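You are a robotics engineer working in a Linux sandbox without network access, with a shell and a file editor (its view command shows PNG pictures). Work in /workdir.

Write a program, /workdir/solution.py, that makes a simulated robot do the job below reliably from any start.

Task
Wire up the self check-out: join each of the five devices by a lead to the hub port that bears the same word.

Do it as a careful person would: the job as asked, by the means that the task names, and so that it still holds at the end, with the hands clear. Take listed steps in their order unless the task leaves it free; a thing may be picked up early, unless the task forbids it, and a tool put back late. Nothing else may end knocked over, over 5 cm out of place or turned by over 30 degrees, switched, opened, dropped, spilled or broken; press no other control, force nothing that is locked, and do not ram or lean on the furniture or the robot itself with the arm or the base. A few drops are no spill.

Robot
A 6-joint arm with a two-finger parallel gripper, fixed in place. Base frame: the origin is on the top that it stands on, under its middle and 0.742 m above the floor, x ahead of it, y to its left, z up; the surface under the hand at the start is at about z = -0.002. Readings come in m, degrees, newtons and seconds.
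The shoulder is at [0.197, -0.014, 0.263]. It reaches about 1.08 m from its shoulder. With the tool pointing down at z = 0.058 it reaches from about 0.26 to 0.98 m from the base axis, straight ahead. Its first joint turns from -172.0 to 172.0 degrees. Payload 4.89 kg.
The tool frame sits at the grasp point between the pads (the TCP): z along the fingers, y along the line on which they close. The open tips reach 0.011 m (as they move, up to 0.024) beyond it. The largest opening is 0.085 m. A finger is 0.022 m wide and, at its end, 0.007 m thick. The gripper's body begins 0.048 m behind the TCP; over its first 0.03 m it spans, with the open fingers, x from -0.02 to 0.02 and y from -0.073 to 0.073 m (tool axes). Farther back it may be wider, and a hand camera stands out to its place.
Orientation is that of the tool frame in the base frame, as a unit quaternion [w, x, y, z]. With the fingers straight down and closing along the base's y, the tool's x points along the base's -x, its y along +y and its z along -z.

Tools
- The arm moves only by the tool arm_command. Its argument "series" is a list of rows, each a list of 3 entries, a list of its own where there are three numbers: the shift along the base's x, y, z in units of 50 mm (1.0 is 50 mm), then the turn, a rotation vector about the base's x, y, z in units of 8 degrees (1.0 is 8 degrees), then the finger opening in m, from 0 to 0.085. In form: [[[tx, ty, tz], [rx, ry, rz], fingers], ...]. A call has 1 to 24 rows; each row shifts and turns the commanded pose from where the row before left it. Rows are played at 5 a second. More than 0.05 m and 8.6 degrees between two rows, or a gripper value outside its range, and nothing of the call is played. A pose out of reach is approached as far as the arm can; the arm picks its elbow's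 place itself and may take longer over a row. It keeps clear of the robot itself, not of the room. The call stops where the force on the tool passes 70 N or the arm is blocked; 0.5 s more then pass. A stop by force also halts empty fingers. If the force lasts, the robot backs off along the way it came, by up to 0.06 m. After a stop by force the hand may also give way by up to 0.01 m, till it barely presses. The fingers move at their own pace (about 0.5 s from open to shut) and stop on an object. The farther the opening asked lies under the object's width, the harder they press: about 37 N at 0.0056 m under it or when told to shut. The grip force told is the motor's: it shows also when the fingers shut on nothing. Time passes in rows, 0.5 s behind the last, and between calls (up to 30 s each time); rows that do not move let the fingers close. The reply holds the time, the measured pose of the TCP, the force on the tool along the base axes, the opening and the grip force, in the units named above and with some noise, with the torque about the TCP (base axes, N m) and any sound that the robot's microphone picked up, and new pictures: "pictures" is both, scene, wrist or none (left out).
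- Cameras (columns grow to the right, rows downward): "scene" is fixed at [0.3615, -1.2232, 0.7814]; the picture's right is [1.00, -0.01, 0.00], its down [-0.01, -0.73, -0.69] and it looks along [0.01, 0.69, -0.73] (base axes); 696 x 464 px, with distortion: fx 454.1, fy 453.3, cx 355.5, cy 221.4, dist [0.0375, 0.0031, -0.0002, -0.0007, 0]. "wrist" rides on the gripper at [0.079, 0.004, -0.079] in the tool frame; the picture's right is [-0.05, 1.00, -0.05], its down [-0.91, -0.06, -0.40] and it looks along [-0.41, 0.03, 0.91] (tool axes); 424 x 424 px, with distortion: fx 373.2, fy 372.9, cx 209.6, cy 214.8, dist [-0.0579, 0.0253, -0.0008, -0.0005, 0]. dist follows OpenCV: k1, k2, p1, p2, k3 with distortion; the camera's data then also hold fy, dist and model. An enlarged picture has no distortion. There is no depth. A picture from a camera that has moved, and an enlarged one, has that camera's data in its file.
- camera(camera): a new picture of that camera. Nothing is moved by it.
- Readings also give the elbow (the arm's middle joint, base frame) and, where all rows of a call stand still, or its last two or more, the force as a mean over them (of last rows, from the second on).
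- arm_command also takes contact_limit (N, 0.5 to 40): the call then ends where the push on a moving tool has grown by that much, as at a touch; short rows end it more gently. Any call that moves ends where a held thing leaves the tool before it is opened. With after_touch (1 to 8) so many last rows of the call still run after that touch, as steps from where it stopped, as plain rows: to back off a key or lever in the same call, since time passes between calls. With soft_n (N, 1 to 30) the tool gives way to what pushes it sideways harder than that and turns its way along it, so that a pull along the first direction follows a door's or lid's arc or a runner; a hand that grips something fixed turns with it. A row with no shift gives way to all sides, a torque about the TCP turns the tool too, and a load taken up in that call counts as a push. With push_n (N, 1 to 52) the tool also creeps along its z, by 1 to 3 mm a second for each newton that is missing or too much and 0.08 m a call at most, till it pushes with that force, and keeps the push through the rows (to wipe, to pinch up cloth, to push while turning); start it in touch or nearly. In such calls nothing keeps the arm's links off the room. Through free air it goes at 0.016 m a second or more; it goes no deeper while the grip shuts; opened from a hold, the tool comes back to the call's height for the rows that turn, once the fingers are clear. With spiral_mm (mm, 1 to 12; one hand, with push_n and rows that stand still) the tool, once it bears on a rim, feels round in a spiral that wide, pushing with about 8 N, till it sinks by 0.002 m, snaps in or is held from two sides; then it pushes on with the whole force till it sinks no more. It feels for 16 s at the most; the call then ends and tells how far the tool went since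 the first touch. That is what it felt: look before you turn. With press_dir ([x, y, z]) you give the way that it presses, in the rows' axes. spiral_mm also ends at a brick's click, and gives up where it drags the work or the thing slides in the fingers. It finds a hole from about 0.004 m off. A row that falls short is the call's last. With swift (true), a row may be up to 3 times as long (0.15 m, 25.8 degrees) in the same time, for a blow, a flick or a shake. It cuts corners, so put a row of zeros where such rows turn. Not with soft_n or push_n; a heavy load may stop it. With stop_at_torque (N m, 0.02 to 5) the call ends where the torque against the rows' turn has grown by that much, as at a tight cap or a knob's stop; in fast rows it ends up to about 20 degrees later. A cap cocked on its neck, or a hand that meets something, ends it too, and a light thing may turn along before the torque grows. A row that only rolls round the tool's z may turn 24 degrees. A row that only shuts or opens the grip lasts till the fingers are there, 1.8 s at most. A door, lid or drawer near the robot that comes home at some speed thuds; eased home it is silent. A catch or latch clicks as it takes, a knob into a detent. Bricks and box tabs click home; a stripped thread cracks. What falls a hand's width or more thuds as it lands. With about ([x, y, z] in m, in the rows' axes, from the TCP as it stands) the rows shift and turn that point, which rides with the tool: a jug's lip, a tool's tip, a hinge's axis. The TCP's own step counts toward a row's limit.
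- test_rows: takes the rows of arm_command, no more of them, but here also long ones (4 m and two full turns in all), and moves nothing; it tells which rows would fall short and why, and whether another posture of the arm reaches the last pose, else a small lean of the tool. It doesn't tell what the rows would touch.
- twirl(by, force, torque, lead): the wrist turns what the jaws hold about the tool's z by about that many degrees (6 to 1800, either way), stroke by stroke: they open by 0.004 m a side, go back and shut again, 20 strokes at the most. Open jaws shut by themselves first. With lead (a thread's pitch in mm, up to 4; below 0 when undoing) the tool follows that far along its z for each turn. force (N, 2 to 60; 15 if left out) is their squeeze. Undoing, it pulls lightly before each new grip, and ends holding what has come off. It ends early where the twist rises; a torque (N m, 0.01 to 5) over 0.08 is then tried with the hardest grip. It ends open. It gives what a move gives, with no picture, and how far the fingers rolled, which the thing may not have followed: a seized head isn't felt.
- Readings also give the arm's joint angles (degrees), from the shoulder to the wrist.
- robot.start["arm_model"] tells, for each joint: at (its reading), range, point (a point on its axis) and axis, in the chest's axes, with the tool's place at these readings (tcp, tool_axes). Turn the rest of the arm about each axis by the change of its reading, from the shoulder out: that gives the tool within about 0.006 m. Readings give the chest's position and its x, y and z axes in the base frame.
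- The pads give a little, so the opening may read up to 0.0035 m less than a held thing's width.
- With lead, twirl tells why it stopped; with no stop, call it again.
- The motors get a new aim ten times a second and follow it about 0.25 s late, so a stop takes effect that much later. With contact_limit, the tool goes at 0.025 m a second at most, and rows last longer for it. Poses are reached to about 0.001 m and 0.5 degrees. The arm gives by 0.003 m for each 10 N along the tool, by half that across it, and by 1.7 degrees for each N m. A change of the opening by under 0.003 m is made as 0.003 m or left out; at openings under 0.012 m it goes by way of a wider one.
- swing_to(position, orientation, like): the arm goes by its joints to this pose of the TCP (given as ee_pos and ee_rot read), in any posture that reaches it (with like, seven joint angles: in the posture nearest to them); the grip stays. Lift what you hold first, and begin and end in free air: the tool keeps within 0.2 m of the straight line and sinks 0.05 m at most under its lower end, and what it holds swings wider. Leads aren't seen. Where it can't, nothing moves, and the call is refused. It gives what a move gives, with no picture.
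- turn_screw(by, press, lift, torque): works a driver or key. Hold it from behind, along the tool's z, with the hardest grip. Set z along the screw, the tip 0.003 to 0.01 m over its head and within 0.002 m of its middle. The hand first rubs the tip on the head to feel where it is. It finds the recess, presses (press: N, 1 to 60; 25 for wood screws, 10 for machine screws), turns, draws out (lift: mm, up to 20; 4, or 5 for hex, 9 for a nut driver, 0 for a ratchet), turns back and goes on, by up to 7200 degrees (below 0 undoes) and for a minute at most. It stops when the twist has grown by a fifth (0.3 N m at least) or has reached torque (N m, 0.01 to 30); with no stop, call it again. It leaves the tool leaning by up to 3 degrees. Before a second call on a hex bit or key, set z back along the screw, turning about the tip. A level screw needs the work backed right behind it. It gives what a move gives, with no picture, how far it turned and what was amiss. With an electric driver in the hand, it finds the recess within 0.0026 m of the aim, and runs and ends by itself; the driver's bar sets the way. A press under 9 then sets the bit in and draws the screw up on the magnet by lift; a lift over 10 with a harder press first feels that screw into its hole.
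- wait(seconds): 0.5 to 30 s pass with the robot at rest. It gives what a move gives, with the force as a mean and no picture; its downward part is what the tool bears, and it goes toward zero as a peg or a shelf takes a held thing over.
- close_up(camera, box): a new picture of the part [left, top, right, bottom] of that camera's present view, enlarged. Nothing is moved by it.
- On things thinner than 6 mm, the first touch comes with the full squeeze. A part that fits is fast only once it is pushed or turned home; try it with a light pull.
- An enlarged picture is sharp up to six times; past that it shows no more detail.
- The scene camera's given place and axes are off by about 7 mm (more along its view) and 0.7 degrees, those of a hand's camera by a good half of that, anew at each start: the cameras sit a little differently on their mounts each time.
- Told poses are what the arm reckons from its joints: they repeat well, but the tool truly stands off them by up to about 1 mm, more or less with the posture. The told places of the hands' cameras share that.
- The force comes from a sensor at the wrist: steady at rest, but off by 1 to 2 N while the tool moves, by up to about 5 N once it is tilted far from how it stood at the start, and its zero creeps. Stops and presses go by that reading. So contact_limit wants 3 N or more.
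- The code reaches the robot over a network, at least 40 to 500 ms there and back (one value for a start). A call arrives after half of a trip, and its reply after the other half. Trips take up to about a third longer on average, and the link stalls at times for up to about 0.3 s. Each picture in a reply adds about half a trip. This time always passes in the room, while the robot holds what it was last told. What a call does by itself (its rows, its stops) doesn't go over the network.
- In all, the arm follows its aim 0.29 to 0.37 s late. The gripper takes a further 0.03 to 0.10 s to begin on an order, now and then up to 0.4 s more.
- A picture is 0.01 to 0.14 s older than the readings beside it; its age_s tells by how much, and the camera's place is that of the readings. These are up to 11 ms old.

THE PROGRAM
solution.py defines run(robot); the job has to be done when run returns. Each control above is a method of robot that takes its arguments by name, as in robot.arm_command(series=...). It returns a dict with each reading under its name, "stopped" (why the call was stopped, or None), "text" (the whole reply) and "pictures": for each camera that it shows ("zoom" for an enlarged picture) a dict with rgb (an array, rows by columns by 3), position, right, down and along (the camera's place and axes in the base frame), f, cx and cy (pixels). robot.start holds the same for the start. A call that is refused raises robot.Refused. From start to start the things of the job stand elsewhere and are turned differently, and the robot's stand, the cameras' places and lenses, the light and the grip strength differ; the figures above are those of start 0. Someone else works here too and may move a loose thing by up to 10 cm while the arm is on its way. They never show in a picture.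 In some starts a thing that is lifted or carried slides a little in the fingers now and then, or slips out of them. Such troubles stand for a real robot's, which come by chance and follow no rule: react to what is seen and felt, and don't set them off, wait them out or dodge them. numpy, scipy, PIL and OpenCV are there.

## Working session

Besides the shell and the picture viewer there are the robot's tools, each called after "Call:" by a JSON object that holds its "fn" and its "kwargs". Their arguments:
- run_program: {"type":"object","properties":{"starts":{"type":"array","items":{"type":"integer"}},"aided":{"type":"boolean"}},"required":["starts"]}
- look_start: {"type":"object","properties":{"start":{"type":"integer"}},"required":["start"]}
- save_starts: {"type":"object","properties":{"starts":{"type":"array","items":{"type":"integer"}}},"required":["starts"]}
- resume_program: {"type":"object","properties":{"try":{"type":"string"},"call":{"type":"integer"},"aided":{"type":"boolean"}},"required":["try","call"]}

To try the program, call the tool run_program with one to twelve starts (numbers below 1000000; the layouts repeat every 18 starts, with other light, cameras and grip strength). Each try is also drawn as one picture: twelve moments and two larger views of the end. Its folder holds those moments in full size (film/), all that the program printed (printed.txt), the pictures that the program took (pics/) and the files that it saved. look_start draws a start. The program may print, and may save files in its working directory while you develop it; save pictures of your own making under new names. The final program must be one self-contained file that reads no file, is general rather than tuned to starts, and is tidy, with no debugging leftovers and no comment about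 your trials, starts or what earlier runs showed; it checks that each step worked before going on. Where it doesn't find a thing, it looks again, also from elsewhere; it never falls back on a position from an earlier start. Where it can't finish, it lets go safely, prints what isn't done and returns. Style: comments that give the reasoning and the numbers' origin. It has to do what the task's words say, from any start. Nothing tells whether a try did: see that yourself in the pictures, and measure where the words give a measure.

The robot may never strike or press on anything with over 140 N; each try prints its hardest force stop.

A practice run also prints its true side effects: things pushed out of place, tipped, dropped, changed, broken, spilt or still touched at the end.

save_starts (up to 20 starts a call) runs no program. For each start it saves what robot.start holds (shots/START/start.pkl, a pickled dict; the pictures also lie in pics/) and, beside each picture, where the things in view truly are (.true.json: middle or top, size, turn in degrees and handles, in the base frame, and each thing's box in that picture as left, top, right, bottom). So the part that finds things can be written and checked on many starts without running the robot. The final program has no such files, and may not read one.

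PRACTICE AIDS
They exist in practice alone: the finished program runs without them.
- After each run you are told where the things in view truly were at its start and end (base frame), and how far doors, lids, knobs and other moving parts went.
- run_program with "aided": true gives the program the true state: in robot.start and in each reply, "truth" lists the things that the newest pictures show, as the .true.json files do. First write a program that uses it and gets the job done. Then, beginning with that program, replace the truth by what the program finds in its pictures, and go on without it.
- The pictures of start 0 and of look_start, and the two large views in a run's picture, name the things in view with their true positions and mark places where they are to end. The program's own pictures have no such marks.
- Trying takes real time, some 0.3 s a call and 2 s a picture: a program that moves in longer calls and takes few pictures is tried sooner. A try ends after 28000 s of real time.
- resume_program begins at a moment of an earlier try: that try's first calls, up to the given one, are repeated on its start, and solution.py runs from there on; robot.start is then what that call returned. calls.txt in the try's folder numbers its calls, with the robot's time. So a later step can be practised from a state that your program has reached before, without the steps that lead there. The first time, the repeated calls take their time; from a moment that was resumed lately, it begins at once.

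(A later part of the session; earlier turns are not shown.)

```bash
cd /workdir && cat src/c_hub.py src/d_cal.py src/e_ports.py
```

```text
# ---------------------------------------------------------------- finding the hub

HUB_DEPTH, HUB_LENGTH, HUB_HEIGHT = 0.10, 0.26, 0.07


def box_mean(image, heading, x_range, y_range, cell):
    """For each cell of a map, its mean over a turned rectangle placed at that cell."""
    half = int(np.hypot(np.abs(x_range).max(), np.abs(y_range).max()) / cell) + 1
    x, y = np.mgrid[-half:half + 1, -half:half + 1] * cell
    c, s = np.cos(np.radians(heading)), np.sin(np.radians(heading))
    weight = 1.0
    for along, (low, high) in ((c * x + s * y, x_range), (c * y - s * x, y_range)):
        weight = weight * np.clip(np.minimum(along - low, high - along) / cell + 0.5, 0, 1)
    return cv2.filter2D(image, -1, (weight / weight.sum()).astype(np.float32))


def hub_guesses(view, around, radius, cell, headings):
    """Likely frames of the hub's front foot (x into the hub), the best first."""
    span = np.arange(-radius, radius, cell)
    floor = grid(Pose(around), span, span)
    reach = np.linalg.norm(floor, axis=-1)
    workspace = view.shows(floor) & (reach > 0.3) & (reach < 1.0)
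    if not workspace.any():
        return []
    light = view.rgb.max(-1)
    wood = np.percentile(view.sample(floor, light)[workspace], 60)
    stroke = np.ones((int(0.02 / cell) | 1,) * 2)
    layers = [cv2.morphologyEx(view.sample(floor + z * UP, light), cv2.MORPH_OPEN, stroke)
              for z in np.linspace(0.005, HUB_HEIGHT - 0.005, 3)]
    dark = np.clip(1.8 - 2 * np.max(layers, 0) / wood, 0, 1) * view.shows(floor)
    top = view.sample(floor + HUB_HEIGHT * UP, cv2.GaussianBlur(view.rgb.min(-1), (0, 0), 1))
    ground = cv2.morphologyEx(top, cv2.MORPH_OPEN, stroke)
    letters = np.clip(3 * (top - ground) / wood, 0, 1) * (ground < 0.7 * wood)
    half = HUB_LENGTH / 2
    scores = []
    for heading in headings:
        body = box_mean(dark, heading, (0, HUB_DEPTH), (-half, half), cell)
        before = box_mean(dark, heading, (-0.05, 0), (-half, half), cell)
        name = box_mean(letters, heading, (0.008, 0.032), (-0.8 * half, 0.8 * half), cell)
        blank = box_mean(letters, heading, (0.04, HUB_DEPTH), (-half, half), cell)
        faces_robot = floor @ turn(UP, heading)[:, 0] > 0
        scores.append(np.clip(body - before, 0, 1) * (name - blank) * workspace * faces_robot)
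    best, which = np.max(scores, 0), np.argmax(scores, 0)
    guesses = []
    for _ in range(3):
        at = np.unravel_index(best.argmax(), best.shape)
        if best[at] < 0.05:
            break
        guesses.append(level_pose(floor[at], headings[which[at]]))
        best[np.linalg.norm(floor - floor[at], axis=-1) < 0.15] = 0
    return guesses



def find_hub(arm):
    """Find the hub in the scene camera's picture and confirm it from above with the hand camera."""
    around = arm.pose.p * [1, 1, 0]
    for swing in (0, 30, -60):          # the arm itself may be what hides it
        if swing:
            arm.play(arm.kin.joint_way(arm.joints, arm.joints + [swing, 0, 0, 0, 0, 0]))
        for view in (arm.scene_picture, arm.picture):
            for guess in hub_guesses(view(), around, 0.6, 0.005, np.arange(0, 360, 4)):
                arm.kin.row = guess
                if arm.aim_camera(guess.out([0, 0, 0.03]), stations(guess, 0.42, 70)):
                    headings = heading_of(guess.R[:, 0]) + np.arange(-12, 12.1, 1.5)
                    for hub in hub_guesses(arm.picture(), guess.p, 0.25, 0.003, headings)[:1]:
                        arm.kin.row = hub
                        return
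    raise Trouble("the hub is not to be seen")

# ---------------------------------------------------------------- calibrating the hand camera

def table_matches(arm, views, spot, cell):
    """Pixels at which two views show the same bit of wood grain, as (view, view, rays, rays)."""
    span = np.arange(-0.2, 0.2, cell)
    plane = grid(Pose([spot[0], spot[1], arm.kin.table]), span, span)
    grains, usable = [], []
    for view in views:
        shade = np.log(view.sample(plane).sum(-1) + 30)
        grain = cv2.GaussianBlur(shade, (0, 0), 1) - cv2.GaussianBlur(shade, (0, 0), 8)
        grains.append((128 + 127 * np.tanh(grain / 0.08)).astype(np.uint8))
        seen = view.shows(plane) & (view.sample(plane, ndimage.maximum_filter(view.fingers, 45)) == 0)
        flat = ndimage.minimum_filter(np.abs(grain) < 0.2, 15)          # leads and plugs stand out more than wood
        usable.append(ndimage.minimum_filter(seen & (arm.kin.row.into(plane)[..., 0] < -0.01), 25) & flat)
    matches = []
    for a, b in itertools.combinations(range(len(views)), 2):
        first = cv2.goodFeaturesToTrack(grains[a], 80, 0.01, 12, blockSize=15,
                                        mask=(usable[a] & usable[b]).astype(np.uint8))
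        if first is None:
            continue
        second = cv2.calcOpticalFlowPyrLK(grains[a], grains[b], first, None, winSize=(25, 25), maxLevel=2)[0]
        back = cv2.calcOpticalFlowPyrLK(grains[b], grains[a], second, None, winSize=(25, 25), maxLevel=2)[0]
        alike = [cv2.matchTemplate(cv2.getRectSubPix(grains[a], (25, 25), p[0].tolist()),
                                   cv2.getRectSubPix(grains[b], (25, 25), q[0].tolist()),
                                   cv2.TM_CCOEFF_NORMED).item() > 0.8 for p, q in zip(first, second)]
        good = (np.linalg.norm(back - first, axis=-1)[:, 0] < 0.3) & alike
        if good.any():
            rays = [views[k].local_rays(views[k].project(plane[0, 0] + np.pad(at[good, 0, ::-1], ((0, 0), (0, 1))) * cell))
                    for k, at in ((a, first), (b, second))]
            # Wood grain fixes a match across its lines only, so each gets a weight by direction.
            slopes = np.array([np.reshape(np.gradient(cv2.getRectSubPix(grains[a], (25, 25), p.tolist()) / 1.0), (2, -1))
                               for p in first[good, 0]])
            strength, axes = np.linalg.eigh(slopes @ slopes.swapaxes(1, 2))
            matches.append((a, b, *rays, axes * (strength / strength[:, 1:])[:, None] ** 0.75))
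    return matches


def fit_mount(arm, views, spot):
    """Find the camera's true place on the hand and the table's height; gives the median miss and the matches' count."""
    def unpack(x):
        return Pose(x[:3] * MM, from_rotvec(np.radians(x[3:6]))), x[6] * MM

    def misses(x):
        correction, table = unpack(x)
        cameras = [view.told @ correction for view in views]

        def on_table(k, rays):
            rays = rays @ cameras[k].R.T
            return (cameras[k].p + rays * (table - cameras[k].p[2]) / rays[:, 2:])[:, :2]
        height = np.mean([camera.p[2] for camera in cameras]) - table
        return np.concatenate([np.einsum("ni,nij->nj", on_table(a, first) - on_table(b, second), weights).ravel()
                               for a, b, first, second, weights in matches]) / MM * 0.2 / height

    x = np.zeros(7)
    for cell in (0.0015, 0.001, 0.0007):
        matches = table_matches(arm, views, spot, cell)
        if not matches:
            return np.inf, 0
        x = optimize.least_squares(misses, x, loss="soft_l1", f_scale=0.1).x
        arm.correction, arm.kin.table = unpack(x)
        for view in views:
            view.pose = view.told @ arm.correction
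    left = np.abs(misses(x))
    return np.median(left), len(left) // 2



def calibrate(arm):
    """The told place of the hand camera is some millimetres off, too much for a port, and heights differ.

    Both follow from pictures of the same wood grain, taken from several sides and with the camera rolled.
    """
    row, views = arm.kin.row, []
    #         x      y     distance, elevation, bearing, roll
    looks = ((0.0, 0.0, 0.3, 85, 0, 0), (0.06, 0.07, 0.2, 60, 0, -50), (-0.04, 0.07, 0.2, 60, 90, -100),
             (-0.02, -0.07, 0.2, 85, 0, -100), (-0.05, 0.0, 0.2, 60, 180, -40), (0.0, -0.08, 0.2, 60, -90, 30),
             (0.0, 0.08, 0.2, 85, 0, 100), (0.06, -0.06, 0.2, 60, 0, 100))
    for ahead in (-0.2, -0.16):
        for x, y, distance, elevation, bearing, roll in looks:
            if arm.aim_camera(row.out([ahead + x, y, 0]), stations(row, distance, elevation, bearing),
                              roll * np.array([1, 0.8, 0.6, 0.4])):
                views.append(arm.picture())
        miss, count = fit_mount(arm, views, row.out([ahead, 0, 0]))
        if miss < 0.4 and count > 150:
            row.p[2] = arm.kin.table
            return
    raise Trouble("the hand camera's pictures of the table do not agree")

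# ---------------------------------------------------------------- finding the ports

PORT_HEIGHT = 0.038
PORT_SIZES = {"usb": (12.3 * MM, 5.0 * MM), "network": (12.0 * MM, 8.4 * MM), "jack": (4.0 * MM, 4.0 * MM)}


def port_outline(kind, size):
    """Stretches of a port's rim: for each, points (z, y) on it and their outward normals."""
    half = np.array(PORT_SIZES[kind][::-1]) * size / 2
    if kind == "jack":
        angles = np.radians(np.arange(0, 360, 15)).reshape(8, 3)
        normals = np.stack([np.sin(angles), np.cos(angles)], -1)
        return normals * half, normals
    sides = np.repeat([(1, 0), (0, 1), (-1, 0), (0, -1)], 2, 0)[:, None]
    along = np.tile([[0.15, 0.45, 0.75], [-0.15, -0.45, -0.75]], (4, 1))[..., None]
    return (sides + along * sides[..., ::-1]) * half, sides * np.ones_like(along)


def ports_in(view, face, half_width, half_height, cell, kinds=tuple(PORT_SIZES)):
    """Ports round the origin of an upright face: (kind, point), the plainest first.

    On light and dark housings alike, a port is dark all over and has a lighter rim all round.
    """
    plane = grid(face, np.arange(-half_height, half_height, cell), np.arange(-half_width, half_width, cell), (2, 1))
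    shade = cv2.GaussianBlur(np.log(view.sample(plane).mean(-1) + 15), (0, 0), 0.12 * MM / cell)
    seen = ndimage.minimum_filter(view.shows(plane), int(0.014 / cell), mode="constant")

    def moved(image, by):
        return cv2.warpAffine(image, np.array([[1, 0, -by[1] / cell], [0, 1, -by[0] / cell]]), image.shape[::-1])

    scores, forms = [], list(itertools.product(kinds, (0.9, 0.95, 1, 1.05, 1.1)))
    for kind, size in forms:
        points, normals = port_outline(kind, size)
        rim, inner = (np.array([np.mean([moved(shade, at) for at in stretch], 0) for stretch in points + normals * out])
                      for out in (0.25 * MM, -0.5 * MM))
        core = np.ones((np.array(PORT_SIZES[kind][::-1]) * 0.55 / cell).astype(int) | 1)
        contrast = rim - np.maximum(inner, cv2.dilate(shade, core))
        scores.append(np.minimum(contrast.mean(0), 1.5 * contrast.min(0)) * seen)
    best, which = np.max(scores, 0), np.argmax(scores, 0)
    found = []
    while best.max() > 0.25:
        at = np.unravel_index(best.argmax(), best.shape)
        apart = np.linalg.norm(plane - plane[at], axis=-1)
        weight = np.maximum(best - 0.7 * best[at], 0) * (apart < 1 * MM)
        found.append((forms[which[at]][0], np.average(plane.reshape(-1, 3), 0, weight.ravel())))
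        best[:, apart[at[0]] < 0.022] = 0      # letters of the word above it may look like a small port
    return found


def crossing(sightings):
    """The point nearest to some lines of sight (eye, point), and by how much each one misses it."""
    eyes, points = np.array(sightings).swapaxes(0, 1)
    rays = unit(points - eyes)
    across = np.eye(3) - rays[:, :, None] * rays[:, None]
    middle = np.linalg.solve(across.sum(0) + 1e-6 * np.eye(3), np.einsum("nij,nj->i", across, eyes) + 1e-6 * points[-1])
    return middle, np.linalg.norm(np.einsum("nij,nj->ni", across, middle - eyes), axis=1)


class Port:
    """A port's kind and middle, with the pictures and lines of sight that they come from."""

    def __init__(self, kind, point):
        self.kind, self.p = kind, point
        self.sightings, self.views = [], []
        self.sure = False

    def sight(self, arm):
        """Look at it enlarged from where the camera is, and cross that line of sight with the earlier ones."""
        view = arm.close_up(self.p + 0.008 * UP, 0.075)
        found = ports_in(view, Pose(self.p, arm.kin.row.R), 0.02, 0.012, 0.2 * MM, [self.kind])
        if found:
            self.sightings.append((view.pose.p, found[0][1]))
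            self.views.append(view)
            self.p = crossing(self.sightings)[0]
        return bool(found)

    def measure(self, arm):
        """Sight it from both sides, till three lines of sight meet within a millimetre."""
        for elevation, bearing in ((45, -25), (45, 25), (62, 0), (30, 0), (55, 45), (55, -45)):
            if arm.aim_camera(self.p, stations(arm.kin.row, 0.2, elevation, bearing), (150, 180, 210)):
                self.sight(arm)
            if len(self.sightings) >= 3 and bearing >= 0:
                self.p, misses = crossing(self.sightings)
                self.sure = misses.max() < 1 * MM
                if self.sure:
                    return
                if len(misses) > 3:
                    del self.sightings[misses.argmax()], self.views[misses.argmax()]


def in_line(ports, row, within):
    """The largest set of these ports that lie on one level line."""
    local = row.into(np.reshape([port.p for port in ports], (-1, 3)))
    best = []
    for a, b in itertools.combinations(local, 2):
        off = np.linalg.norm(np.cross(local - a, unit((b - a) * [1, 1, 0])), axis=1)
        best = max(best, [port for port, by in zip(ports, off) if by < within], key=len)
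    return best


def survey_ports(arm):
    """The ten ports from left to right. The row's frame is set anew from them."""
    ports = []
    for distance, elevation, count in ((0.24, 40, 9), (0.2, 52, 12), (0.2, 30, 14)):
        row = arm.kin.row
        for y in np.linspace(0.5, -0.5, count) * np.sign(row.into(arm.pose.p)[1]):
            spot = row.out([0, y, PORT_HEIGHT])
            if not arm.aim_camera(spot, stations(row, distance, elevation)):
                continue
            for kind, point in ports_in(arm.close_up(spot, 0.18), Pose(spot, row.R), 0.09, 0.035, 0.3 * MM):
                if all(abs(row.into(point)[1] - row.into(port.p)[1]) > 0.025 for port in ports):
                    ports.append(Port(kind, point))
            for port in ports[:]:
                if not port.sure and abs(row.into(port.p)[1] - y) < 0.2 and arm.lens.shows(port.p, 25):
                    if not port.sight(arm) and not port.sightings:
                        ports.remove(port)
        for port in ports[::-1]:
            if not port.sure:
                port.measure(arm)
        ports = in_line([port for port in ports if port.sure], row, 4 * MM)
        ports.sort(key=lambda port: -row.into(port.p)[1])
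        if len(ports) >= 5:
            x, y, _ = row.into([port.p for port in ports]).T
            slope, ahead = np.polyfit(y, x, 1)
            arm.kin.row = row @ level_pose([ahead, 0, 0], -np.degrees(np.arctan(slope)))
        if len(ports) == 10:
            return ports
    raise Trouble(f"found {len(ports)} ports in place of ten")


# ---------------------------------------------------------------- reading the words

def word_pictures(port, row):
    """The word over a port, seen square on, from its last few pictures. It stands 19 mm over the port's middle."""
    cell = 0.2 * MM
    plane = grid(Pose(port.p, row.R), np.arange(0.009, 0.028, cell), np.arange(-0.023, 0.023, cell), (2, 1))
    shades = [np.log(view.sample(plane).mean(-1) + 15) for view in port.views[-3:]]
    return [cv2.GaussianBlur(shade, (0, 0), 1.5) - cv2.GaussianBlur(shade, (0, 0), 8) for shade in shades]


def same_word(first, second, row):
    """How alike the words over two ports look, 0 to 1, be they light on dark or dark on light."""
    def alike(a, b):
        return max(np.abs(cv2.matchTemplate(a, cv2.resize(b[12:-12, 15:-15], None, fx=size, fy=size),
                                            cv2.TM_CCOEFF_NORMED)).max() for size in (0.95, 1, 1.05))
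    return np.median([alike(a, b) for a, b in itertools.product(word_pictures(first, row), word_pictures(second, row))])


def pair_ports(ports, row):
    """Pairs of a hub port and the device's port that has the same kind and word."""
    by_distance = sorted(ports, key=lambda port: abs(row.into(port.p)[1]))
    on_hub, on_devices = by_distance[:5], by_distance[5:]
    alike = np.array([[same_word(a, b, row) if a.kind == b.kind else 0 for b in on_devices] for a in on_hub])
    chosen = optimize.linear_sum_assignment(alike, maximize=True)
    if alike[chosen].min() == 0:
        raise Trouble("the hub's ports and the devices' do not pair up")
    return [(on_hub[a], on_devices[b]) for a, b in zip(*chosen)]


def housings(pairs, row):
    """Boxes round the hub and round each device, from the places of their ports. No device is over 0.11 m wide."""
    on_hub, on_devices = row.into([[port.p for port in pair] for pair in pairs])[..., 1].T
    hub = ((0, on_hub.min() - 0.04, -1), (0.2, on_hub.max() + 0.04, 1.06 * HUB_HEIGHT))
    return [hub] + [box for y in on_devices for box in device_boxes(y - 0.055, y + 0.055)]
```

```bash
cd /workdir && cat src/f_plugs.py
```

```text
# ---------------------------------------------------------------- finding the plugs

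# Lengths of the metal nose, the body and the strain relief, then the body's width and height, in mm.
PLUG_SIZES = {"usb": (9.0, 28.7, 10.3, 17.4, 10.3),
              "network": (13.0, 28.7, 10.3, 15.4, 12.3),
              "jack": (14.0, 28.7, 10.3, 11.4, 11.4)}
PLUG_ROUNDING = 1.85 * MM
RELIEF_RADII = (3.9 * MM, 2.65 * MM)

# For each colour of lead: its plugs' kind, and the ranges of hue (degrees), saturation and
# brightness (as a part of the table's) that it takes on in any light.
LEADS = {"grey": ("usb", (-60, 300), (0, 0.38), (0.4, 2.2)),
         "red": ("jack", (-18, 23), (0.5, 1), (0.35, 2)),
         "blue": ("network", (188, 232), (0.42, 1), (0.35, 2)),
         "black": ("usb", (-60, 300), (0, 1), (0, 0.4)),
         "yellow": ("network", (36, 72), (0.4, 1), (0.55, 3))}
WOOD = ((15, 75), (0.25, 1), (0.15, 1))


def in_ranges(rgb, ranges, bright):
    hue, saturation, value = np.moveaxis(cv2.cvtColor(rgb, cv2.COLOR_RGB2HSV), -1, 0)
    values = ((hue + 60) % 360 - 60, saturation, value / bright)
    return np.all([(low <= v) & (v <= high) for v, (low, high) in zip(values, ranges)], 0)


@functools.lru_cache(maxsize=2)
def table_brightness(view):
    """The camera's own exposure brings a table to about 150; that and the wood in the picture are trusted alike."""
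    wood = view.rgb[in_ranges(view.rgb, WOOD, 255) & (view.fingers == 0)].max(-1)
    return np.sqrt(150 * np.percentile(np.append(wood, 150), 70))


class Lead:
    """A lead's looks and the shape of its plugs. A plug's frame lies where nose and body meet, x along the nose."""

    def __init__(self, name, scale):
        self.name = name
        self.kind, *self.colour = LEADS[name]
        self.nose, self.body, self.relief, self.width, self.height = np.array(PLUG_SIZES[self.kind]) * MM * scale
        self.middle = np.array([-self.body / 2, 0, 0])
        self.half = np.array([self.body, self.width, self.height]) / 2
        self.radii = np.array(RELIEF_RADII) * scale

    def has_colour(self, rgb, view):
        return in_ranges(rgb, self.colour, table_brightness(view))

    def apart(self, plug, others):
        """How far a plug's middle is from the nearest of some others'."""
        return min((np.linalg.norm(plug.out(self.middle) - other.out(self.middle)) for other in others if other), default=1)

    def relief_in(self, view, plug):
        """The colours that a picture has on the strain relief of a plug with this frame."""
        return view.sample(grid(plug, -self.body - np.linspace(0.3, 1, 7) * self.relief, np.linspace(-1.8, 1.8, 7) * MM))

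    def shows_at(self, plug, view):
        """Has a good part of the top of a plug with this frame the lead's colour?

        A sheen can turn all of a black top grey, but not all of the round relief. So that has half a say in the brightness.
        """
        top = view.sample(grid(plug @ Pose(self.middle + self.half * UP), *np.outer(self.half[:2], np.linspace(-0.7, 0.7, 7))))
        dimming = np.percentile(self.relief_in(view, plug).max(-1), 25) / (np.median(top.max(-1)) + 1)
        return self.has_colour(top * float(1 + min(dimming, 1)) / 2, view).mean() > 0.3

    def outline(self, eye):
        """The plug's outline as seen from a point of its own frame: points, directions along it, outward normals."""
        core, stretches = self.half - PLUG_ROUNDING, []
        for axis, sides in itertools.product(range(3), itertools.product((-1, 1), repeat=2)):
            corner = np.insert(sides, axis, 0)
            if np.sum(corner * (eye - self.middle) > core) == 1:        # just one of the edge's faces shows
                along = np.eye(3)[axis]
                normal = unit(np.cross(along, self.middle + corner * core - eye))
                normal *= np.sign(normal @ corner)
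                count = round(core[axis] / (1.3 * MM))
                stretches += [(self.middle + (corner + k * along) * core + PLUG_ROUNDING * normal, along, normal)
                              for k in (2 * np.arange(count) + 1) / count - 1]
        on_body = len(stretches)
        along = np.array([1.0, 0, 0])
        for side, k in itertools.product((-1, 1), (0.13, 0.37, 0.61, 0.85)):
            normal = side * unit(np.cross(along, eye))
            stretches.append((np.interp(k, (0, 1), self.radii) * normal - (self.body + k * self.relief) * along,
                              along, normal))
        points, along, normals = np.swapaxes(stretches, 0, 1)

        # Where the body and the relief overlap in the picture, no edge shows.
        sight = points[:, None] + unit(points - eye)[:, None] * np.arange(-25, 25, 1.5)[:, None] * MM
        over_body = box_distance(sight, self.middle - self.half, self.middle + self.half).min(1) < 0.5 * MM
        over_relief = box_distance(sight, (-self.body - 2 * self.relief, 0, 0), (-self.body, 0, 0)).min(1) < self.radii[0]
        shown = ~np.concatenate([over_relief[:on_body], over_body[on_body:]])
        return points[shown], along[shown], normals[shown]


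def shades(rgb):
    """Colours on a scale where light and shade count for less than hue."""
    colour = np.log(rgb + 25)
    return colour - 0.4 * colour.mean(-1, keepdims=True)


def against_grain(rgb, table):
    """The colours of a map of the table, on a scale where the wood's own differences count about 1 in any direction.

    Wood varies in brightness and hardly in hue, so this brings out even a yellow plug on yellow wood.
    """
    colour = shades(rgb)
    steps = np.concatenate([(colour - np.roll(colour, 8, axis))[table] for axis in (0, 1)])
    sizes = np.linalg.norm(steps, axis=1)
    steps = steps[sizes <= np.percentile(sizes, 60)]        # the larger ones are the edges of things
    variances, axes = np.linalg.eigh(steps.T @ steps / len(steps))
    return colour @ (axes / np.sqrt(variances + 0.03 * variances.max() + 1e-6))


def plug_guesses(view, lead, spot, radius, row, count):
    """Frames of the likeliest plugs lying round a spot. A cord may lie across them."""
    span = np.arange(-radius - 0.04, radius + 0.04, MM)
    plane = grid(Pose([spot[0], spot[1], row.p[2] + lead.height / 2]), span, span)
    rgb = cv2.GaussianBlur(view.sample(plane), (0, 0), 0.8)
    table = ndimage.minimum_filter(view.sees(plane), 15) & (row.into(plane)[..., 0] < 0)
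    coloured = (lead.has_colour(rgb, view) | lead.has_colour(0.65 * rgb, view)) + np.float32(0.001)     # even with a sheen
    at = np.argwhere((table & (cv2.blur(coloured, (11, 11)) > 0.25))[40:-40:2, 40:-40:2]) * 2 + 40
    if not len(at):
        return []
    colour = against_grain(rgb, table).reshape(-1, 3)
    wood, saturation = in_ranges(rgb, WOOD, 255).ravel(), cv2.cvtColor(rgb, cv2.COLOR_RGB2HSV)[..., 1].ravel()

    def unlike(cells, other):
        difference = colour[cells] - other
        return np.log1p(np.sqrt(np.einsum("...i,...i", difference, difference)))

    # Probes in mm from the body's middle, each on the left and on the right.
    half, on_nose = lead.width / MM / 2, 0 if lead.kind == "jack" else 3
    groups = ([(x, half - 3) for x in (-10, 0, 10)], [(-27, 0)], [(20, on_nose)],
              [(x, half + 4.5) for x in (-9, 0, 9)] + [(-21, 7)], [(20, 5 + 2 * on_nose), (lead.nose / MM + 18, 2)])
    headings, scores = np.arange(0, 360, 10), []
    for heading in headings:
        steps = (np.round(np.multiply([[(1, 1)], [(1, -1)]], group) @ turn(UP, heading)[:2, :2].T) for group in groups)
        body, cord, nose, by_body, by_nose = ((step.astype(int) @ (len(span), 1))[..., None] + at @ (len(span), 1)
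                                              for step in steps)
        weights = coloured.flat[body]
        sides = (colour[body] * weights[..., None]).sum(1) / weights.sum(1)[..., None]     # one may be in the shade
        # The cues, weighted by how well each tells plugs from other patches in pictures of the table.
        cues = ((5, weights), (1, coloured.flat[cord]), (3, wood[by_body]), (1.5, wood[by_nose]), (-2, saturation[nose]),
                (3.5, np.minimum(*(unlike(by_body, side) for side in sides))),
                (-1, np.minimum(*(unlike(body, side) for side in sides)) * weights / weights.mean((0, 1))),
                (1, unlike(by_nose, colour[nose].mean((0, 1)))))
        scores.append(sum(weight * cue.mean((0, 1)) for weight, cue in cues))
    best, which, guesses = np.max(scores, 0), np.argmax(scores, 0), []
    while len(guesses) < count and best.max() > 0:
        k = best.argmax()
        guesses.append(level_pose(plane[tuple(at[k])], headings[which[k]]) @ Pose(-lead.middle))
        best[np.linalg.norm(at - at[k], axis=1) < 14] = 0
    return guesses


def edge_profiles(view, lead, plug, within):
    """How much like the plug's edge the picture is at offsets from each bit of the outline, and how the bits move.

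    That edge is a sharp step, from a colour that is common just inside the outline to one common outside it.
    """
    points, along, normals = lead.outline(plug.into(view.pose.p))
    seen = view.sees(plug.out(points)[None])[0]
    points, along, normals = points[seen], along[seen], normals[seen]
    pixel = np.linalg.norm(plug.p - view.pose.p) / view.focal[0]
    reach = int(2 * within / pixel) + 5
    offsets = np.arange(-reach, reach + 1) * pixel / 2
    strength = np.zeros((0, len(offsets) - 6))
    if seen.any():
        across = points[:, None] + np.append(offsets, np.array([-3, -1.5, 1.5, 4]) * MM)[:, None] * normals[:, None]
        colour = shades(np.mean([view.sample(plug.out(across + k * MM * along[:, None]))
                                 for k in np.linspace(-1, 1, 5)], 0))
        colour, inner, outer = np.split(colour, (-4, -2), 1)
        like_inner, like_outer = (((spatial.distance.cdist(colour.reshape(-1, 3), common.reshape(-1, 3), "sqeuclidean")
                                    + 0.05 ** 2) ** -2).sum(1).reshape(colour.shape[:2]) for common in (inner, outer))
        inward = like_inner / (like_inner + like_outer)
        step = np.linalg.norm(colour[:, 5:-1] - colour[:, 1:-5], axis=-1)
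        sharp = step / (ndimage.maximum_filter1d(step, 7, axis=1) + 0.05)       # 0.05: about the step that grain and noise make
        strength = sharp * np.sqrt(np.maximum(inward[:, :-6] - inward[:, 6:], 0))
    return offsets[3:-3], strength, np.hstack([normals, np.cross(points - lead.middle, normals)]), points


def moved_plug(lead, plug, change):
    """The plug shifted along, and turned (radians) about, its own axes through its middle."""
    return plug @ Pose(lead.middle + change[:3], from_rotvec(change[3:])) @ Pose(-lead.middle)


def rating(lead, points, strengths):
    """How well an outline shows, 0 to 1. Relief, back, sides and front count alike, the worst of them most."""
    part = np.digitize(points[:, 0], (-lead.body - 0.5 * MM, -lead.body + PLUG_ROUNDING, -PLUG_ROUNDING))
    fits = [strengths[part == k].mean(0) for k in np.unique(part)]
    return (np.mean(fits, 0) + np.min(fits, 0)) / 2 if len(fits) >= 2 else np.zeros(strengths.shape[1:])


def fit_quality(view, lead, plug):
    _, strength, _, points = edge_profiles(view, lead, plug, 0.4 * MM)
    return rating(lead, points, strength.max(1))


def fit_plug(views, lead, guess, doubt, within=3 * MM):
    """Draw the plug's outline onto the edges in some pictures. Gives its frame and how well it fits.

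    The doubt tells how far off the guess may be: mm along and degrees about the plug's own axes.
    """
    doubt = np.array(doubt) * np.repeat([MM, np.radians(1)], 3)
    change, plug = np.zeros(6), guess
    for blur in np.geomspace(within / 2, 0.25 * MM, 7):
        normal, pull = np.eye(6), -change
        for view in views:
            offsets, strength, moves, _ = edge_profiles(view, lead, plug, 3 * blur)
            weights = strength ** 4 * np.exp(-0.5 * (offsets / blur) ** 2) + 1e-9
            trust = weights.max(1, initial=0) / blur ** 2
            moves = moves * doubt
            normal += moves.T * trust @ moves
            pull += moves.T * trust @ (weights @ offsets / weights.sum(1))
        change = change + np.linalg.solve(normal, pull)
        plug = moved_plug(lead, guess, change * doubt)
    return plug, np.mean([fit_quality(view, lead, plug) for view in views])


def search_plug(view, lead, guess, doubt):
    """Fit a plug that may be farther off: first try a lattice of frames, out to twice the doubt."""
    changes = np.array(list(itertools.product(*[np.linspace(-2 * d, 2 * d, 17) if d >= 1 else [0] for d in doubt])))
    changes *= np.repeat([MM, np.radians(1)], 3)
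    offsets, strength, moves, points = edge_profiles(view, lead, guess, 9 * MM)
    mesh = 0.5 * MM / (offsets[1] - offsets[0])         # edges are made as broad as the lattice's mesh
    strength = ndimage.gaussian_filter1d(ndimage.maximum_filter1d(strength, 2 * int(mesh) + 1), mesh / 2)
    strengths = [np.interp(changes @ move, offsets, profile, 0, 0) for move, profile in zip(moves, strength)]
    best = rating(lead, points, np.reshape(strengths, (-1, len(changes)))).argmax()
    return fit_plug([view], lead, moved_plug(lead, guess, changes[best]), doubt, 2 * MM)


def merit(view, lead, plug, quality):
    """Ranks fits. One that is the wrong way round has its relief on the metal nose, which lacks the lead's colour."""
    return quality + 0.2 * lead.has_colour(lead.relief_in(view, plug), view).mean()


def fit_lying(view, lead, guess):
    """Fit a plug that lies flat on the table, whichever way round it points."""
    doubt = (4, 2, 0, 0, 0, 8)
    first = search_plug(view, lead, guess, doubt)
    # A nose that mirrors the plug's own colour draws the outline forward, so one try starts from farther back.
    others = (Pose([-5 * MM, 0, 0]), level_pose(2 * lead.middle, 180), level_pose(2 * lead.middle + [6 * MM, 0, 0], 180))
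    fits = [first] + [search_plug(view, lead, first[0] @ other, doubt) for other in others]
    return max(fits, key=lambda fit: merit(view, lead, *fit))


def cord_behind(view, lead, plug):
    """Frames a centimetre apart along the cord of a lying plug, as far as it shows. Their x points to the plug."""
    def plainness(frame):
        strip = grid(frame, np.arange(-18, -2) * MM, np.array([-6, -1, 0, 1, 6]) * MM)
        rgb = view.sample(strip)
        contrast = np.linalg.norm(shades(rgb[:, 1:4, None]) - shades(rgb[:, None, ::4]), axis=-1).min((1, 2))
        return np.mean(contrast * (lead.has_colour(rgb, view) & view.sees(strip))[:, 2])
    frames = [plug @ Pose([-lead.body - lead.relief, 0, lead.radii[1] - lead.height / 2])]
    least = plainness(frames[0]) / 3
    while len(frames) < 30:
        best = max((frames[-1] @ level_pose([0, y * MM, 0], bend) for y in (-1, 0, 1) for bend in range(-36, 37, 6)), key=plainness)
        if plainness(best) <= least:
            break
        frames.append(best @ Pose([-0.01, 0, 0]))
    return frames
```

```bash
cd /workdir && cat src/g_grasp.py; cat dev/mf.sh; cat v/ed.py
```

```text
# ---------------------------------------------------------------- choosing a grip

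HOVER = 0.052           # the hand comes down on a plug from so high, and lifts it as far: over the plugs in the ports
SKIM = 0.009            # a plug that lies under another is first drawn out at this height, over the cords on the table
MOST_TRIES = 6          # at one plug, before the others get their turn
CORD_OPENING = 0.016    # leaves 5 mm on each side of a cord
STAND_OFF = 0.012       # a carried plug's nose keeps so far from the housings


def side_grip(lead, lean, back=0, roll=0, skew=0):
    """The tool's frame in that of a lying plug. The hand leans back, rolls aside and is turned by so many degrees.

    The pads end 1 mm over the plug's underside and 4.5 mm behind its shoulder, which has to meet the housing,
    or so many mm farther back.
    """
    rot = turn(UP, skew) @ turn((1, 0, 0), roll) @ turn((0, 1, 0), -lean) @ DOWN
    low = PAD_HALF * abs(rot[2, 0]) + (lead.width / 2 + 0.009) * abs(rot[2, 1])
    tip = [-(4.5 + back) * MM - PAD_HALF * abs(rot[0, 0]), 0, 1 * MM - lead.height / 2 + low]
    return Pose(tip - TIP * rot[:, 2], rot)


def corner_grip(lean, back, roll):
    """The same for a plug that stands out of a port, taken across two opposite edges."""
    rot = turn((1, 0, 0), roll) @ turn((0, 1, 0), -lean) @ DOWN
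    return Pose([-(18 + back) * MM, 0, 0] - 0.013 * rot[:, 2], rot)


def finger_points(opening):
    """Points all over the two fingers, in the tool frame. They are 7 mm thick at the tip, then 13 mm and more."""
    section = [(0, 24), (3.5, 24), (7, 24), (7, 21), (10, 18), (13, 18), (13, 12), (13, 5), (15, -3), (20, -10),
               (28, -18), (0, 18), (0, 12), (0, 5), (0, -3), (0, -10)]
    return np.array([(x, side * (opening / 2 + y * MM), z * MM)
                     for x in np.linspace(-PAD_HALF, PAD_HALF, 7) for side in (-1, 1) for y, z in section])


def distance_from_plug(points, lead, plug, cord=0):
    """How near some points come to a plug, with so much of its cord straight behind it."""
    local = plug.into(points)
    nose = np.array(PORT_SIZES[lead.kind]) / 2
    return np.min([box_distance(local, lead.middle - lead.half, lead.middle + lead.half),
                   box_distance(local, (0, *-nose), (lead.nose, *nose)),
                   box_distance(local, (-lead.body - lead.relief - cord, 0, 0), (-lead.body, 0, 0)) - lead.radii.mean()])


def fits_port(kin, lead, port, grip):
    """Can the arm bring a plug in this grip into the port with this frame, with 2 mm to spare on each side?"""
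    return kin.workable([port @ Pose([x, y, 0]) @ grip for x in (-lead.nose - STAND_OFF, 0) for y in (-2 * MM, 2 * MM)])


def carrying_way(row, lead, plug, goal, grip, sidestep=(0, 0)):
    """Tool poses that take a plug up, away from the housings, and across to over a goal."""
    def raised(frame, most_x):
        x, _, z = row.into(frame.p)
        return frame.shifted(row.R @ [min(0, most_x - x), 0, HOVER + lead.height / 2 - z])
    limit, frames = -lead.nose - STAND_OFF, [plug]
    if any(sidestep):
        frames += [plug.shifted(SKIM * UP), plug.shifted(row.R @ [*sidestep, SKIM])]
    frames += [raised(frames[-1], 0), raised(frames[-1], limit), raised(goal, limit)]
    return through([frame @ grip for frame in frames], step=0.02, degrees=5)


# Grips as (lean, back, roll, skew), the best first. A lean of 25 degrees keeps the hand well off the housings.
SQUARE_GRIPS = sorted(itertools.product(range(0, 50, 5), (0, 3, 6, 10)), key=lambda g: abs(g[0] - 25) / 20 + g[1] / 8)
CORNER_GRIPS = sorted(itertools.product(range(0, 50, 5), (0, 3, 7), (-30, 30)), key=lambda g: abs(g[0] - 20) / 20 + g[1] / 8)
# Good enough to lay a plug down elsewhere. From 26 mm back the pads pinch the strain relief, which takes more skew.
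ROUGH_GRIPS = sorted(((lean, back, roll, skew + flip) for lean, back, roll, skew, flip in itertools.product(
    range(-40, 45, 5), (-6, 0, 12, 26), (0, -8, 8, -15, 15), (0, -15, 15, -40, 40), (0, 180))
    if (roll == 0 if back == 26 else abs(skew) < 20)),
    key=lambda g: abs(g[0]) / 50 + abs(g[1]) / 20 + abs(g[2]) / 9 + abs((g[3] + 90) % 180 - 90) / 25 + (g[3] > 90))

SIDESTEPS = sorted(itertools.product((0, -0.03, -0.06, -0.09), (0, -0.012, 0.012, -0.03, 0.03)), key=np.linalg.norm)

Plan = namedtuple("Plan", "end posture grip opening sidestep resting_place")


class End:
    """One end of a lead: its port, where its plug was last seen lying, and how the arm can get it in.

    A port too near for the outward wrist is served with the inward one. Where the arm reaches a port only with
    the hand rolled aside, the plug is first stood in the lead's port on the hub, to be taken anew from there.
    """

    def __init__(self, kin, lead, port, hub_port):
        self.lead, self.port, self.first_port = lead, port, port
        self.name = f"the {lead.name} lead at {'the hub' if port is hub_port else 'its device'}"
        self.plug, self.seated, self.regrip = None, False, None
        self.tries, self.looks, self.failed_grips = 0, 0, []
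        for self.posture in (1, -1):
            self.grips = self.fitting_grips(kin.in_posture(self.posture))
            if self.grips:
                return
        self.posture, self.first_port = 1, hub_port
        for grip in itertools.starmap(corner_grip, CORNER_GRIPS):
            if fits_port(kin, lead, port, grip) and fits_port(kin, lead, hub_port, grip):
                self.regrip, self.grips = grip, self.fitting_grips(kin)
                return

    def fitting_grips(self, kin):
        grips = (side_grip(self.lead, *choice) for choice in SQUARE_GRIPS)
        return [grip for grip in grips if fits_port(kin, self.lead, self.first_port, grip)]

    def untried_first(self, grips):
        """The grips in their order, but those last that put the hand about where it was when a try failed."""
        return sorted(grips, key=lambda grip: sum(np.linalg.norm(grip.out(-0.05 * UP) - failed.out(-0.05 * UP)) < 0.012
                                                  for failed in self.failed_grips))

    def would_cover(self, plug, reach=0.06):
        """Would this end, once in its port, hang over a lying plug? It is stiff for 0.06 m; then the cord sags to the table."""
        x, y, _ = self.port.into(plug.out([(0, 0, 0), (-0.03, 0, 0)])).T
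        return np.any((x > -reach) & (np.abs(y) < 0.03))


class Planner:
    """Chooses the end to go on with, and how to take its plug."""

    def __init__(self, kin, ends):
        self.kin, self.ends = kin, ends
        self.cord_maps = []

    def note_cords(self, view):
        """Mark the cords in a picture: they differ from the median around them twice as much as wood grain does."""
        rgb = cv2.GaussianBlur(view.rgb, (0, 0), 1)
        around = cv2.medianBlur(rgb.astype(np.uint8), 25).astype(np.float32)
        self.cord_maps.append((view, (np.linalg.norm(shades(rgb) - shades(around), axis=-1) > 0.25).astype(np.float32)))

    def cords_at(self, place):
        """What part of the table round a plug's place is taken by cords. One cord across it makes about 0.12."""
        patch = grid(place, np.arange(-0.045, 0.02, 2 * MM), np.arange(-0.018, 0.019, 2 * MM))
        return max((view.sample(patch, cords).mean() for view, cords in self.cord_maps if view.sees(patch).all()), default=0.06)

    def room_around(self, end, points):
        """How far points keep from the other plugs, be they lying or in their ports."""
        others = [other for other in self.ends if other is not end and (other.seated or other.plug)]
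        return min((distance_from_plug(points, other.lead, other.plug or other.port) for other in others), default=1)

    def opening_for(self, kin, end, plug, grip):
        """An opening with which the hand can come down on a plug, if there is one.

        The narrowest leaves no room for a cord between finger and plug. After a failure a wider one has its turn.
        """
        way = [(plug @ grip).shifted(z * UP) for z in (0, 0.005, HOVER / 2, HOVER)]
        if kin.workable(way, end.lead.width):
            for more in (9, 6, 3.5, 13) if len(end.failed_grips) % 2 else (3.5, 6, 9, 13):
                opening = end.lead.width + more * MM
                fingers = np.vstack([pose.out(finger_points(opening)) for pose in way])
                if (distance_from_plug(fingers, end.lead, plug) > 1.5 * MM and self.room_around(end, fingers) > 0
                        and kin.workable(way, opening)):
                    return opening
        return None

    def sidestep_for(self, end, plug, grip):
        """How far back and aside a taken plug has to go, to rise past the plugs in the ports and their cords' stiff ends."""
        lead, row = end.lead, self.kin.row
        above = [other for other in self.ends if other.seated and np.linalg.norm(other.port.p - plug.p) < 0.14]
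        held = grid(plug, np.linspace(-lead.body - lead.relief, lead.nose, 9), np.linspace(-1, 1, 3) * lead.width / 2)
        fingers = (plug @ grip).out(finger_points(lead.width))
        for step in SIDESTEPS:
            out = row.R @ [*step, SKIM]
            drawn = fingers + np.linspace(SKIM * UP, out, 12)[:, None]
            rising = [points.reshape(-1, 3) + np.linspace(out, out + (HOVER - SKIM) * UP, 9)[:, None]
                      for points in (held, fingers)]
            if all(distance_from_plug(points, other.lead, other.port, cord) > spare for other in above
                   for points, cord, spare in ((rising[0], 0.035, 2 * MM), (rising[1], 0, 0), (drawn, 0, 0))):
                return step
        return -0.06, 0

    def straight_in(self, end, plug):
        """The plan that brings a plug from where it lies into its port, if there is one."""
        kin = self.kin.in_posture(end.posture)
        for grip in end.untried_first(end.grips):
            opening = self.opening_for(kin, end, plug, grip)
            if opening:
                step = self.sidestep_for(end, plug, grip)
                if kin.workable(carrying_way(kin.row, end.lead, plug, end.first_port, grip, step)):
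                    return Plan(end, end.posture, grip, opening, step, None)
        return None

    def resting_places(self, end, springback):
        """Free places from which a plug can be brought straight in, bare and near ones first.

        Its cord stays lying from about 0.13 m behind it, and turns it back by some part once it is let go.
        """
        row, lead, plug = self.kin.row, end.lead, end.plug
        places = [row @ level_pose([x, row.into(plug.p)[1] + y, lead.height / 2], heading) for x, y, heading in
                  itertools.product((-0.04, -0.07, -0.1, -0.13), np.arange(-0.24, 0.25, 0.02), (0, -25, 25))]

        def swing(place):
            return springback * np.radians(heading_of(-place.into(plug.out([-0.13, 0, 0]))))
        places.sort(key=lambda place: np.linalg.norm(place.p - plug.p) + np.linalg.norm(place.p - end.port.p) / 2
                    + abs(swing(place)) / 20 + self.cords_at(place))
        for place in places:
            if (np.linalg.norm(place.p - plug.p) > 0.02
                    and self.room_around(end, place.out(np.outer(np.linspace(-0.05, 0.01, 7), (1, 0, 0)))) > 0.028
                    and not any(other.would_cover(place) for other in self.ends if other is not end)
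                    and all(self.straight_in(end, moved_plug(lead, place, [-0.004, y, 0, 0, 0, swing(place) + twist]))
                            for y, twist in itertools.product((-0.008, 0.008), (-0.15, 0.15)))):
                yield place

    def laying_aside(self, end):
        """The plan that lays an awkward plug down at a better place, if there is one."""
        grips = end.untried_first(side_grip(end.lead, *choice) for choice in ROUGH_GRIPS)
        for springback in (0.7, 0):
            places = list(itertools.islice(self.resting_places(end, springback), 25))
            for posture, grip in itertools.product((1, -1), grips) if places else ():
                kin = self.kin.in_posture(posture)
                opening = self.opening_for(kin, end, end.plug, grip)
                if opening:
                    step = self.sidestep_for(end, end.plug, grip)
                    for place in places:
                        if kin.workable(carrying_way(kin.row, end.lead, end.plug, place, grip, step) + [place @ grip], opening):
                            return Plan(end, posture, grip, opening, step, place)
        return None

    def cord_pull(self, end, cord):
        """A posture and tool poses that pinch a cord and draw it along the way it lies, till the plug is past the pinch."""
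        for near, lean, skew, posture in itertools.product(range(2, len(cord) - 3), (0, 20, -20), (0, 180), (1, -1)):
            rot = turn(UP, skew) @ turn((0, 1, 0), -lean) @ DOWN
            pinch = cord[near] @ Pose((PAD_HALF * abs(rot[2, 0]) - end.lead.radii[1]) * UP - TIP * rot[:, 2], rot)
            way = [pinch] + [pinch.shifted(frame.p - cord[near].p + SKIM * UP) for frame in cord[near:2 * near + 5]]
            fingers = np.vstack([pose.out(finger_points(CORD_OPENING)) for pose in way])
            if (self.room_around(end, fingers) > 0
                    and self.kin.in_posture(posture).workable([pinch.shifted(HOVER * UP)] + way[1:], CORD_OPENING)):
                return posture, way
        return None

    def at_hand(self, patient):
        """The ends whose turn it may be. Those that go by way of the hub need that port empty, and the ports beside it."""
        needed = [end.first_port.p for end in self.ends if end.regrip and not end.seated and patient]
        return [end for end in self.ends if end.plug and end.grips and end.tries < MOST_TRIES
                and not any(np.linalg.norm(end.port.p - port) < 0.06 for port in needed)
                and not any(other.seated and other.port is end.first_port for other in self.ends)]

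    def choose(self, patient, favourite=None):
        """The next plan: the one of least cost, where a failed try costs 1.

        No plug goes in over one that still lies there, nor its cord, if that can be helped. Ends that go by way of
        the hub come first, then plugs near the robot's plate, which a tug on their cord could turn out of reach.
        """
        lying, options = self.at_hand(patient), []
        for end in lying:
            plan = self.straight_in(end, end.plug)
            urgency = (end is favourite) / 2 + 8 * bool(end.regrip) + 4 * (box_distance(end.plug.p, *PLATE) < 0.12)
            cost = len(end.failed_grips) - urgency
            beneath, under_cord, by_cord = ([other for other in lying if other is not end and end.would_cover(other.plug, reach)]
                                            for reach in (0.06, 0.11, 0.17))
            if plan:
                crowded = self.room_around(end, (end.plug @ plan.grip).out(finger_points(plan.opening))) < 4 * MM
                hindrance = 20 * bool(beneath) + 2.5 * bool(under_cord) + 1.5 * bool(by_cord)
                options.append((cost + (crowded or any(plan.sidestep)) + hindrance, plan))
                options += [(cost + 5 + other.tries, other) for other in beneath]
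            else:
                options.append((cost + 3, end))
        for _, option in sorted(options, key=lambda pair: pair[0]):
            plan = option if isinstance(option, Plan) else self.laying_aside(option)
            if plan:
                return plan
        return None
#!/bin/bash
cd /workdir; (cat src/*.py dev/log.py; echo "STATE=None"; cat dev/t.py) > solution.py; python3 -c "import solution"
def sub(f,a,b):
    s=open(f).read(); assert s.count(a)==1,(f,a,s.count(a)); open(f,'w').write(s.replace(a,b))
def cut(f,a,b,new):
    s=open(f).read(); i=s.index(a); j=s.index(b,i) if b else len(s); open(f,'w').write(s[:i]+new+s[j:])
A,B,C,Dd,E,F,G,H,M=['/workdir/src/'+n+'.py' for n in 'a_head b_arm c_hub d_cal e_ports f_plugs g_grasp h_handle i_main'.split()]
```

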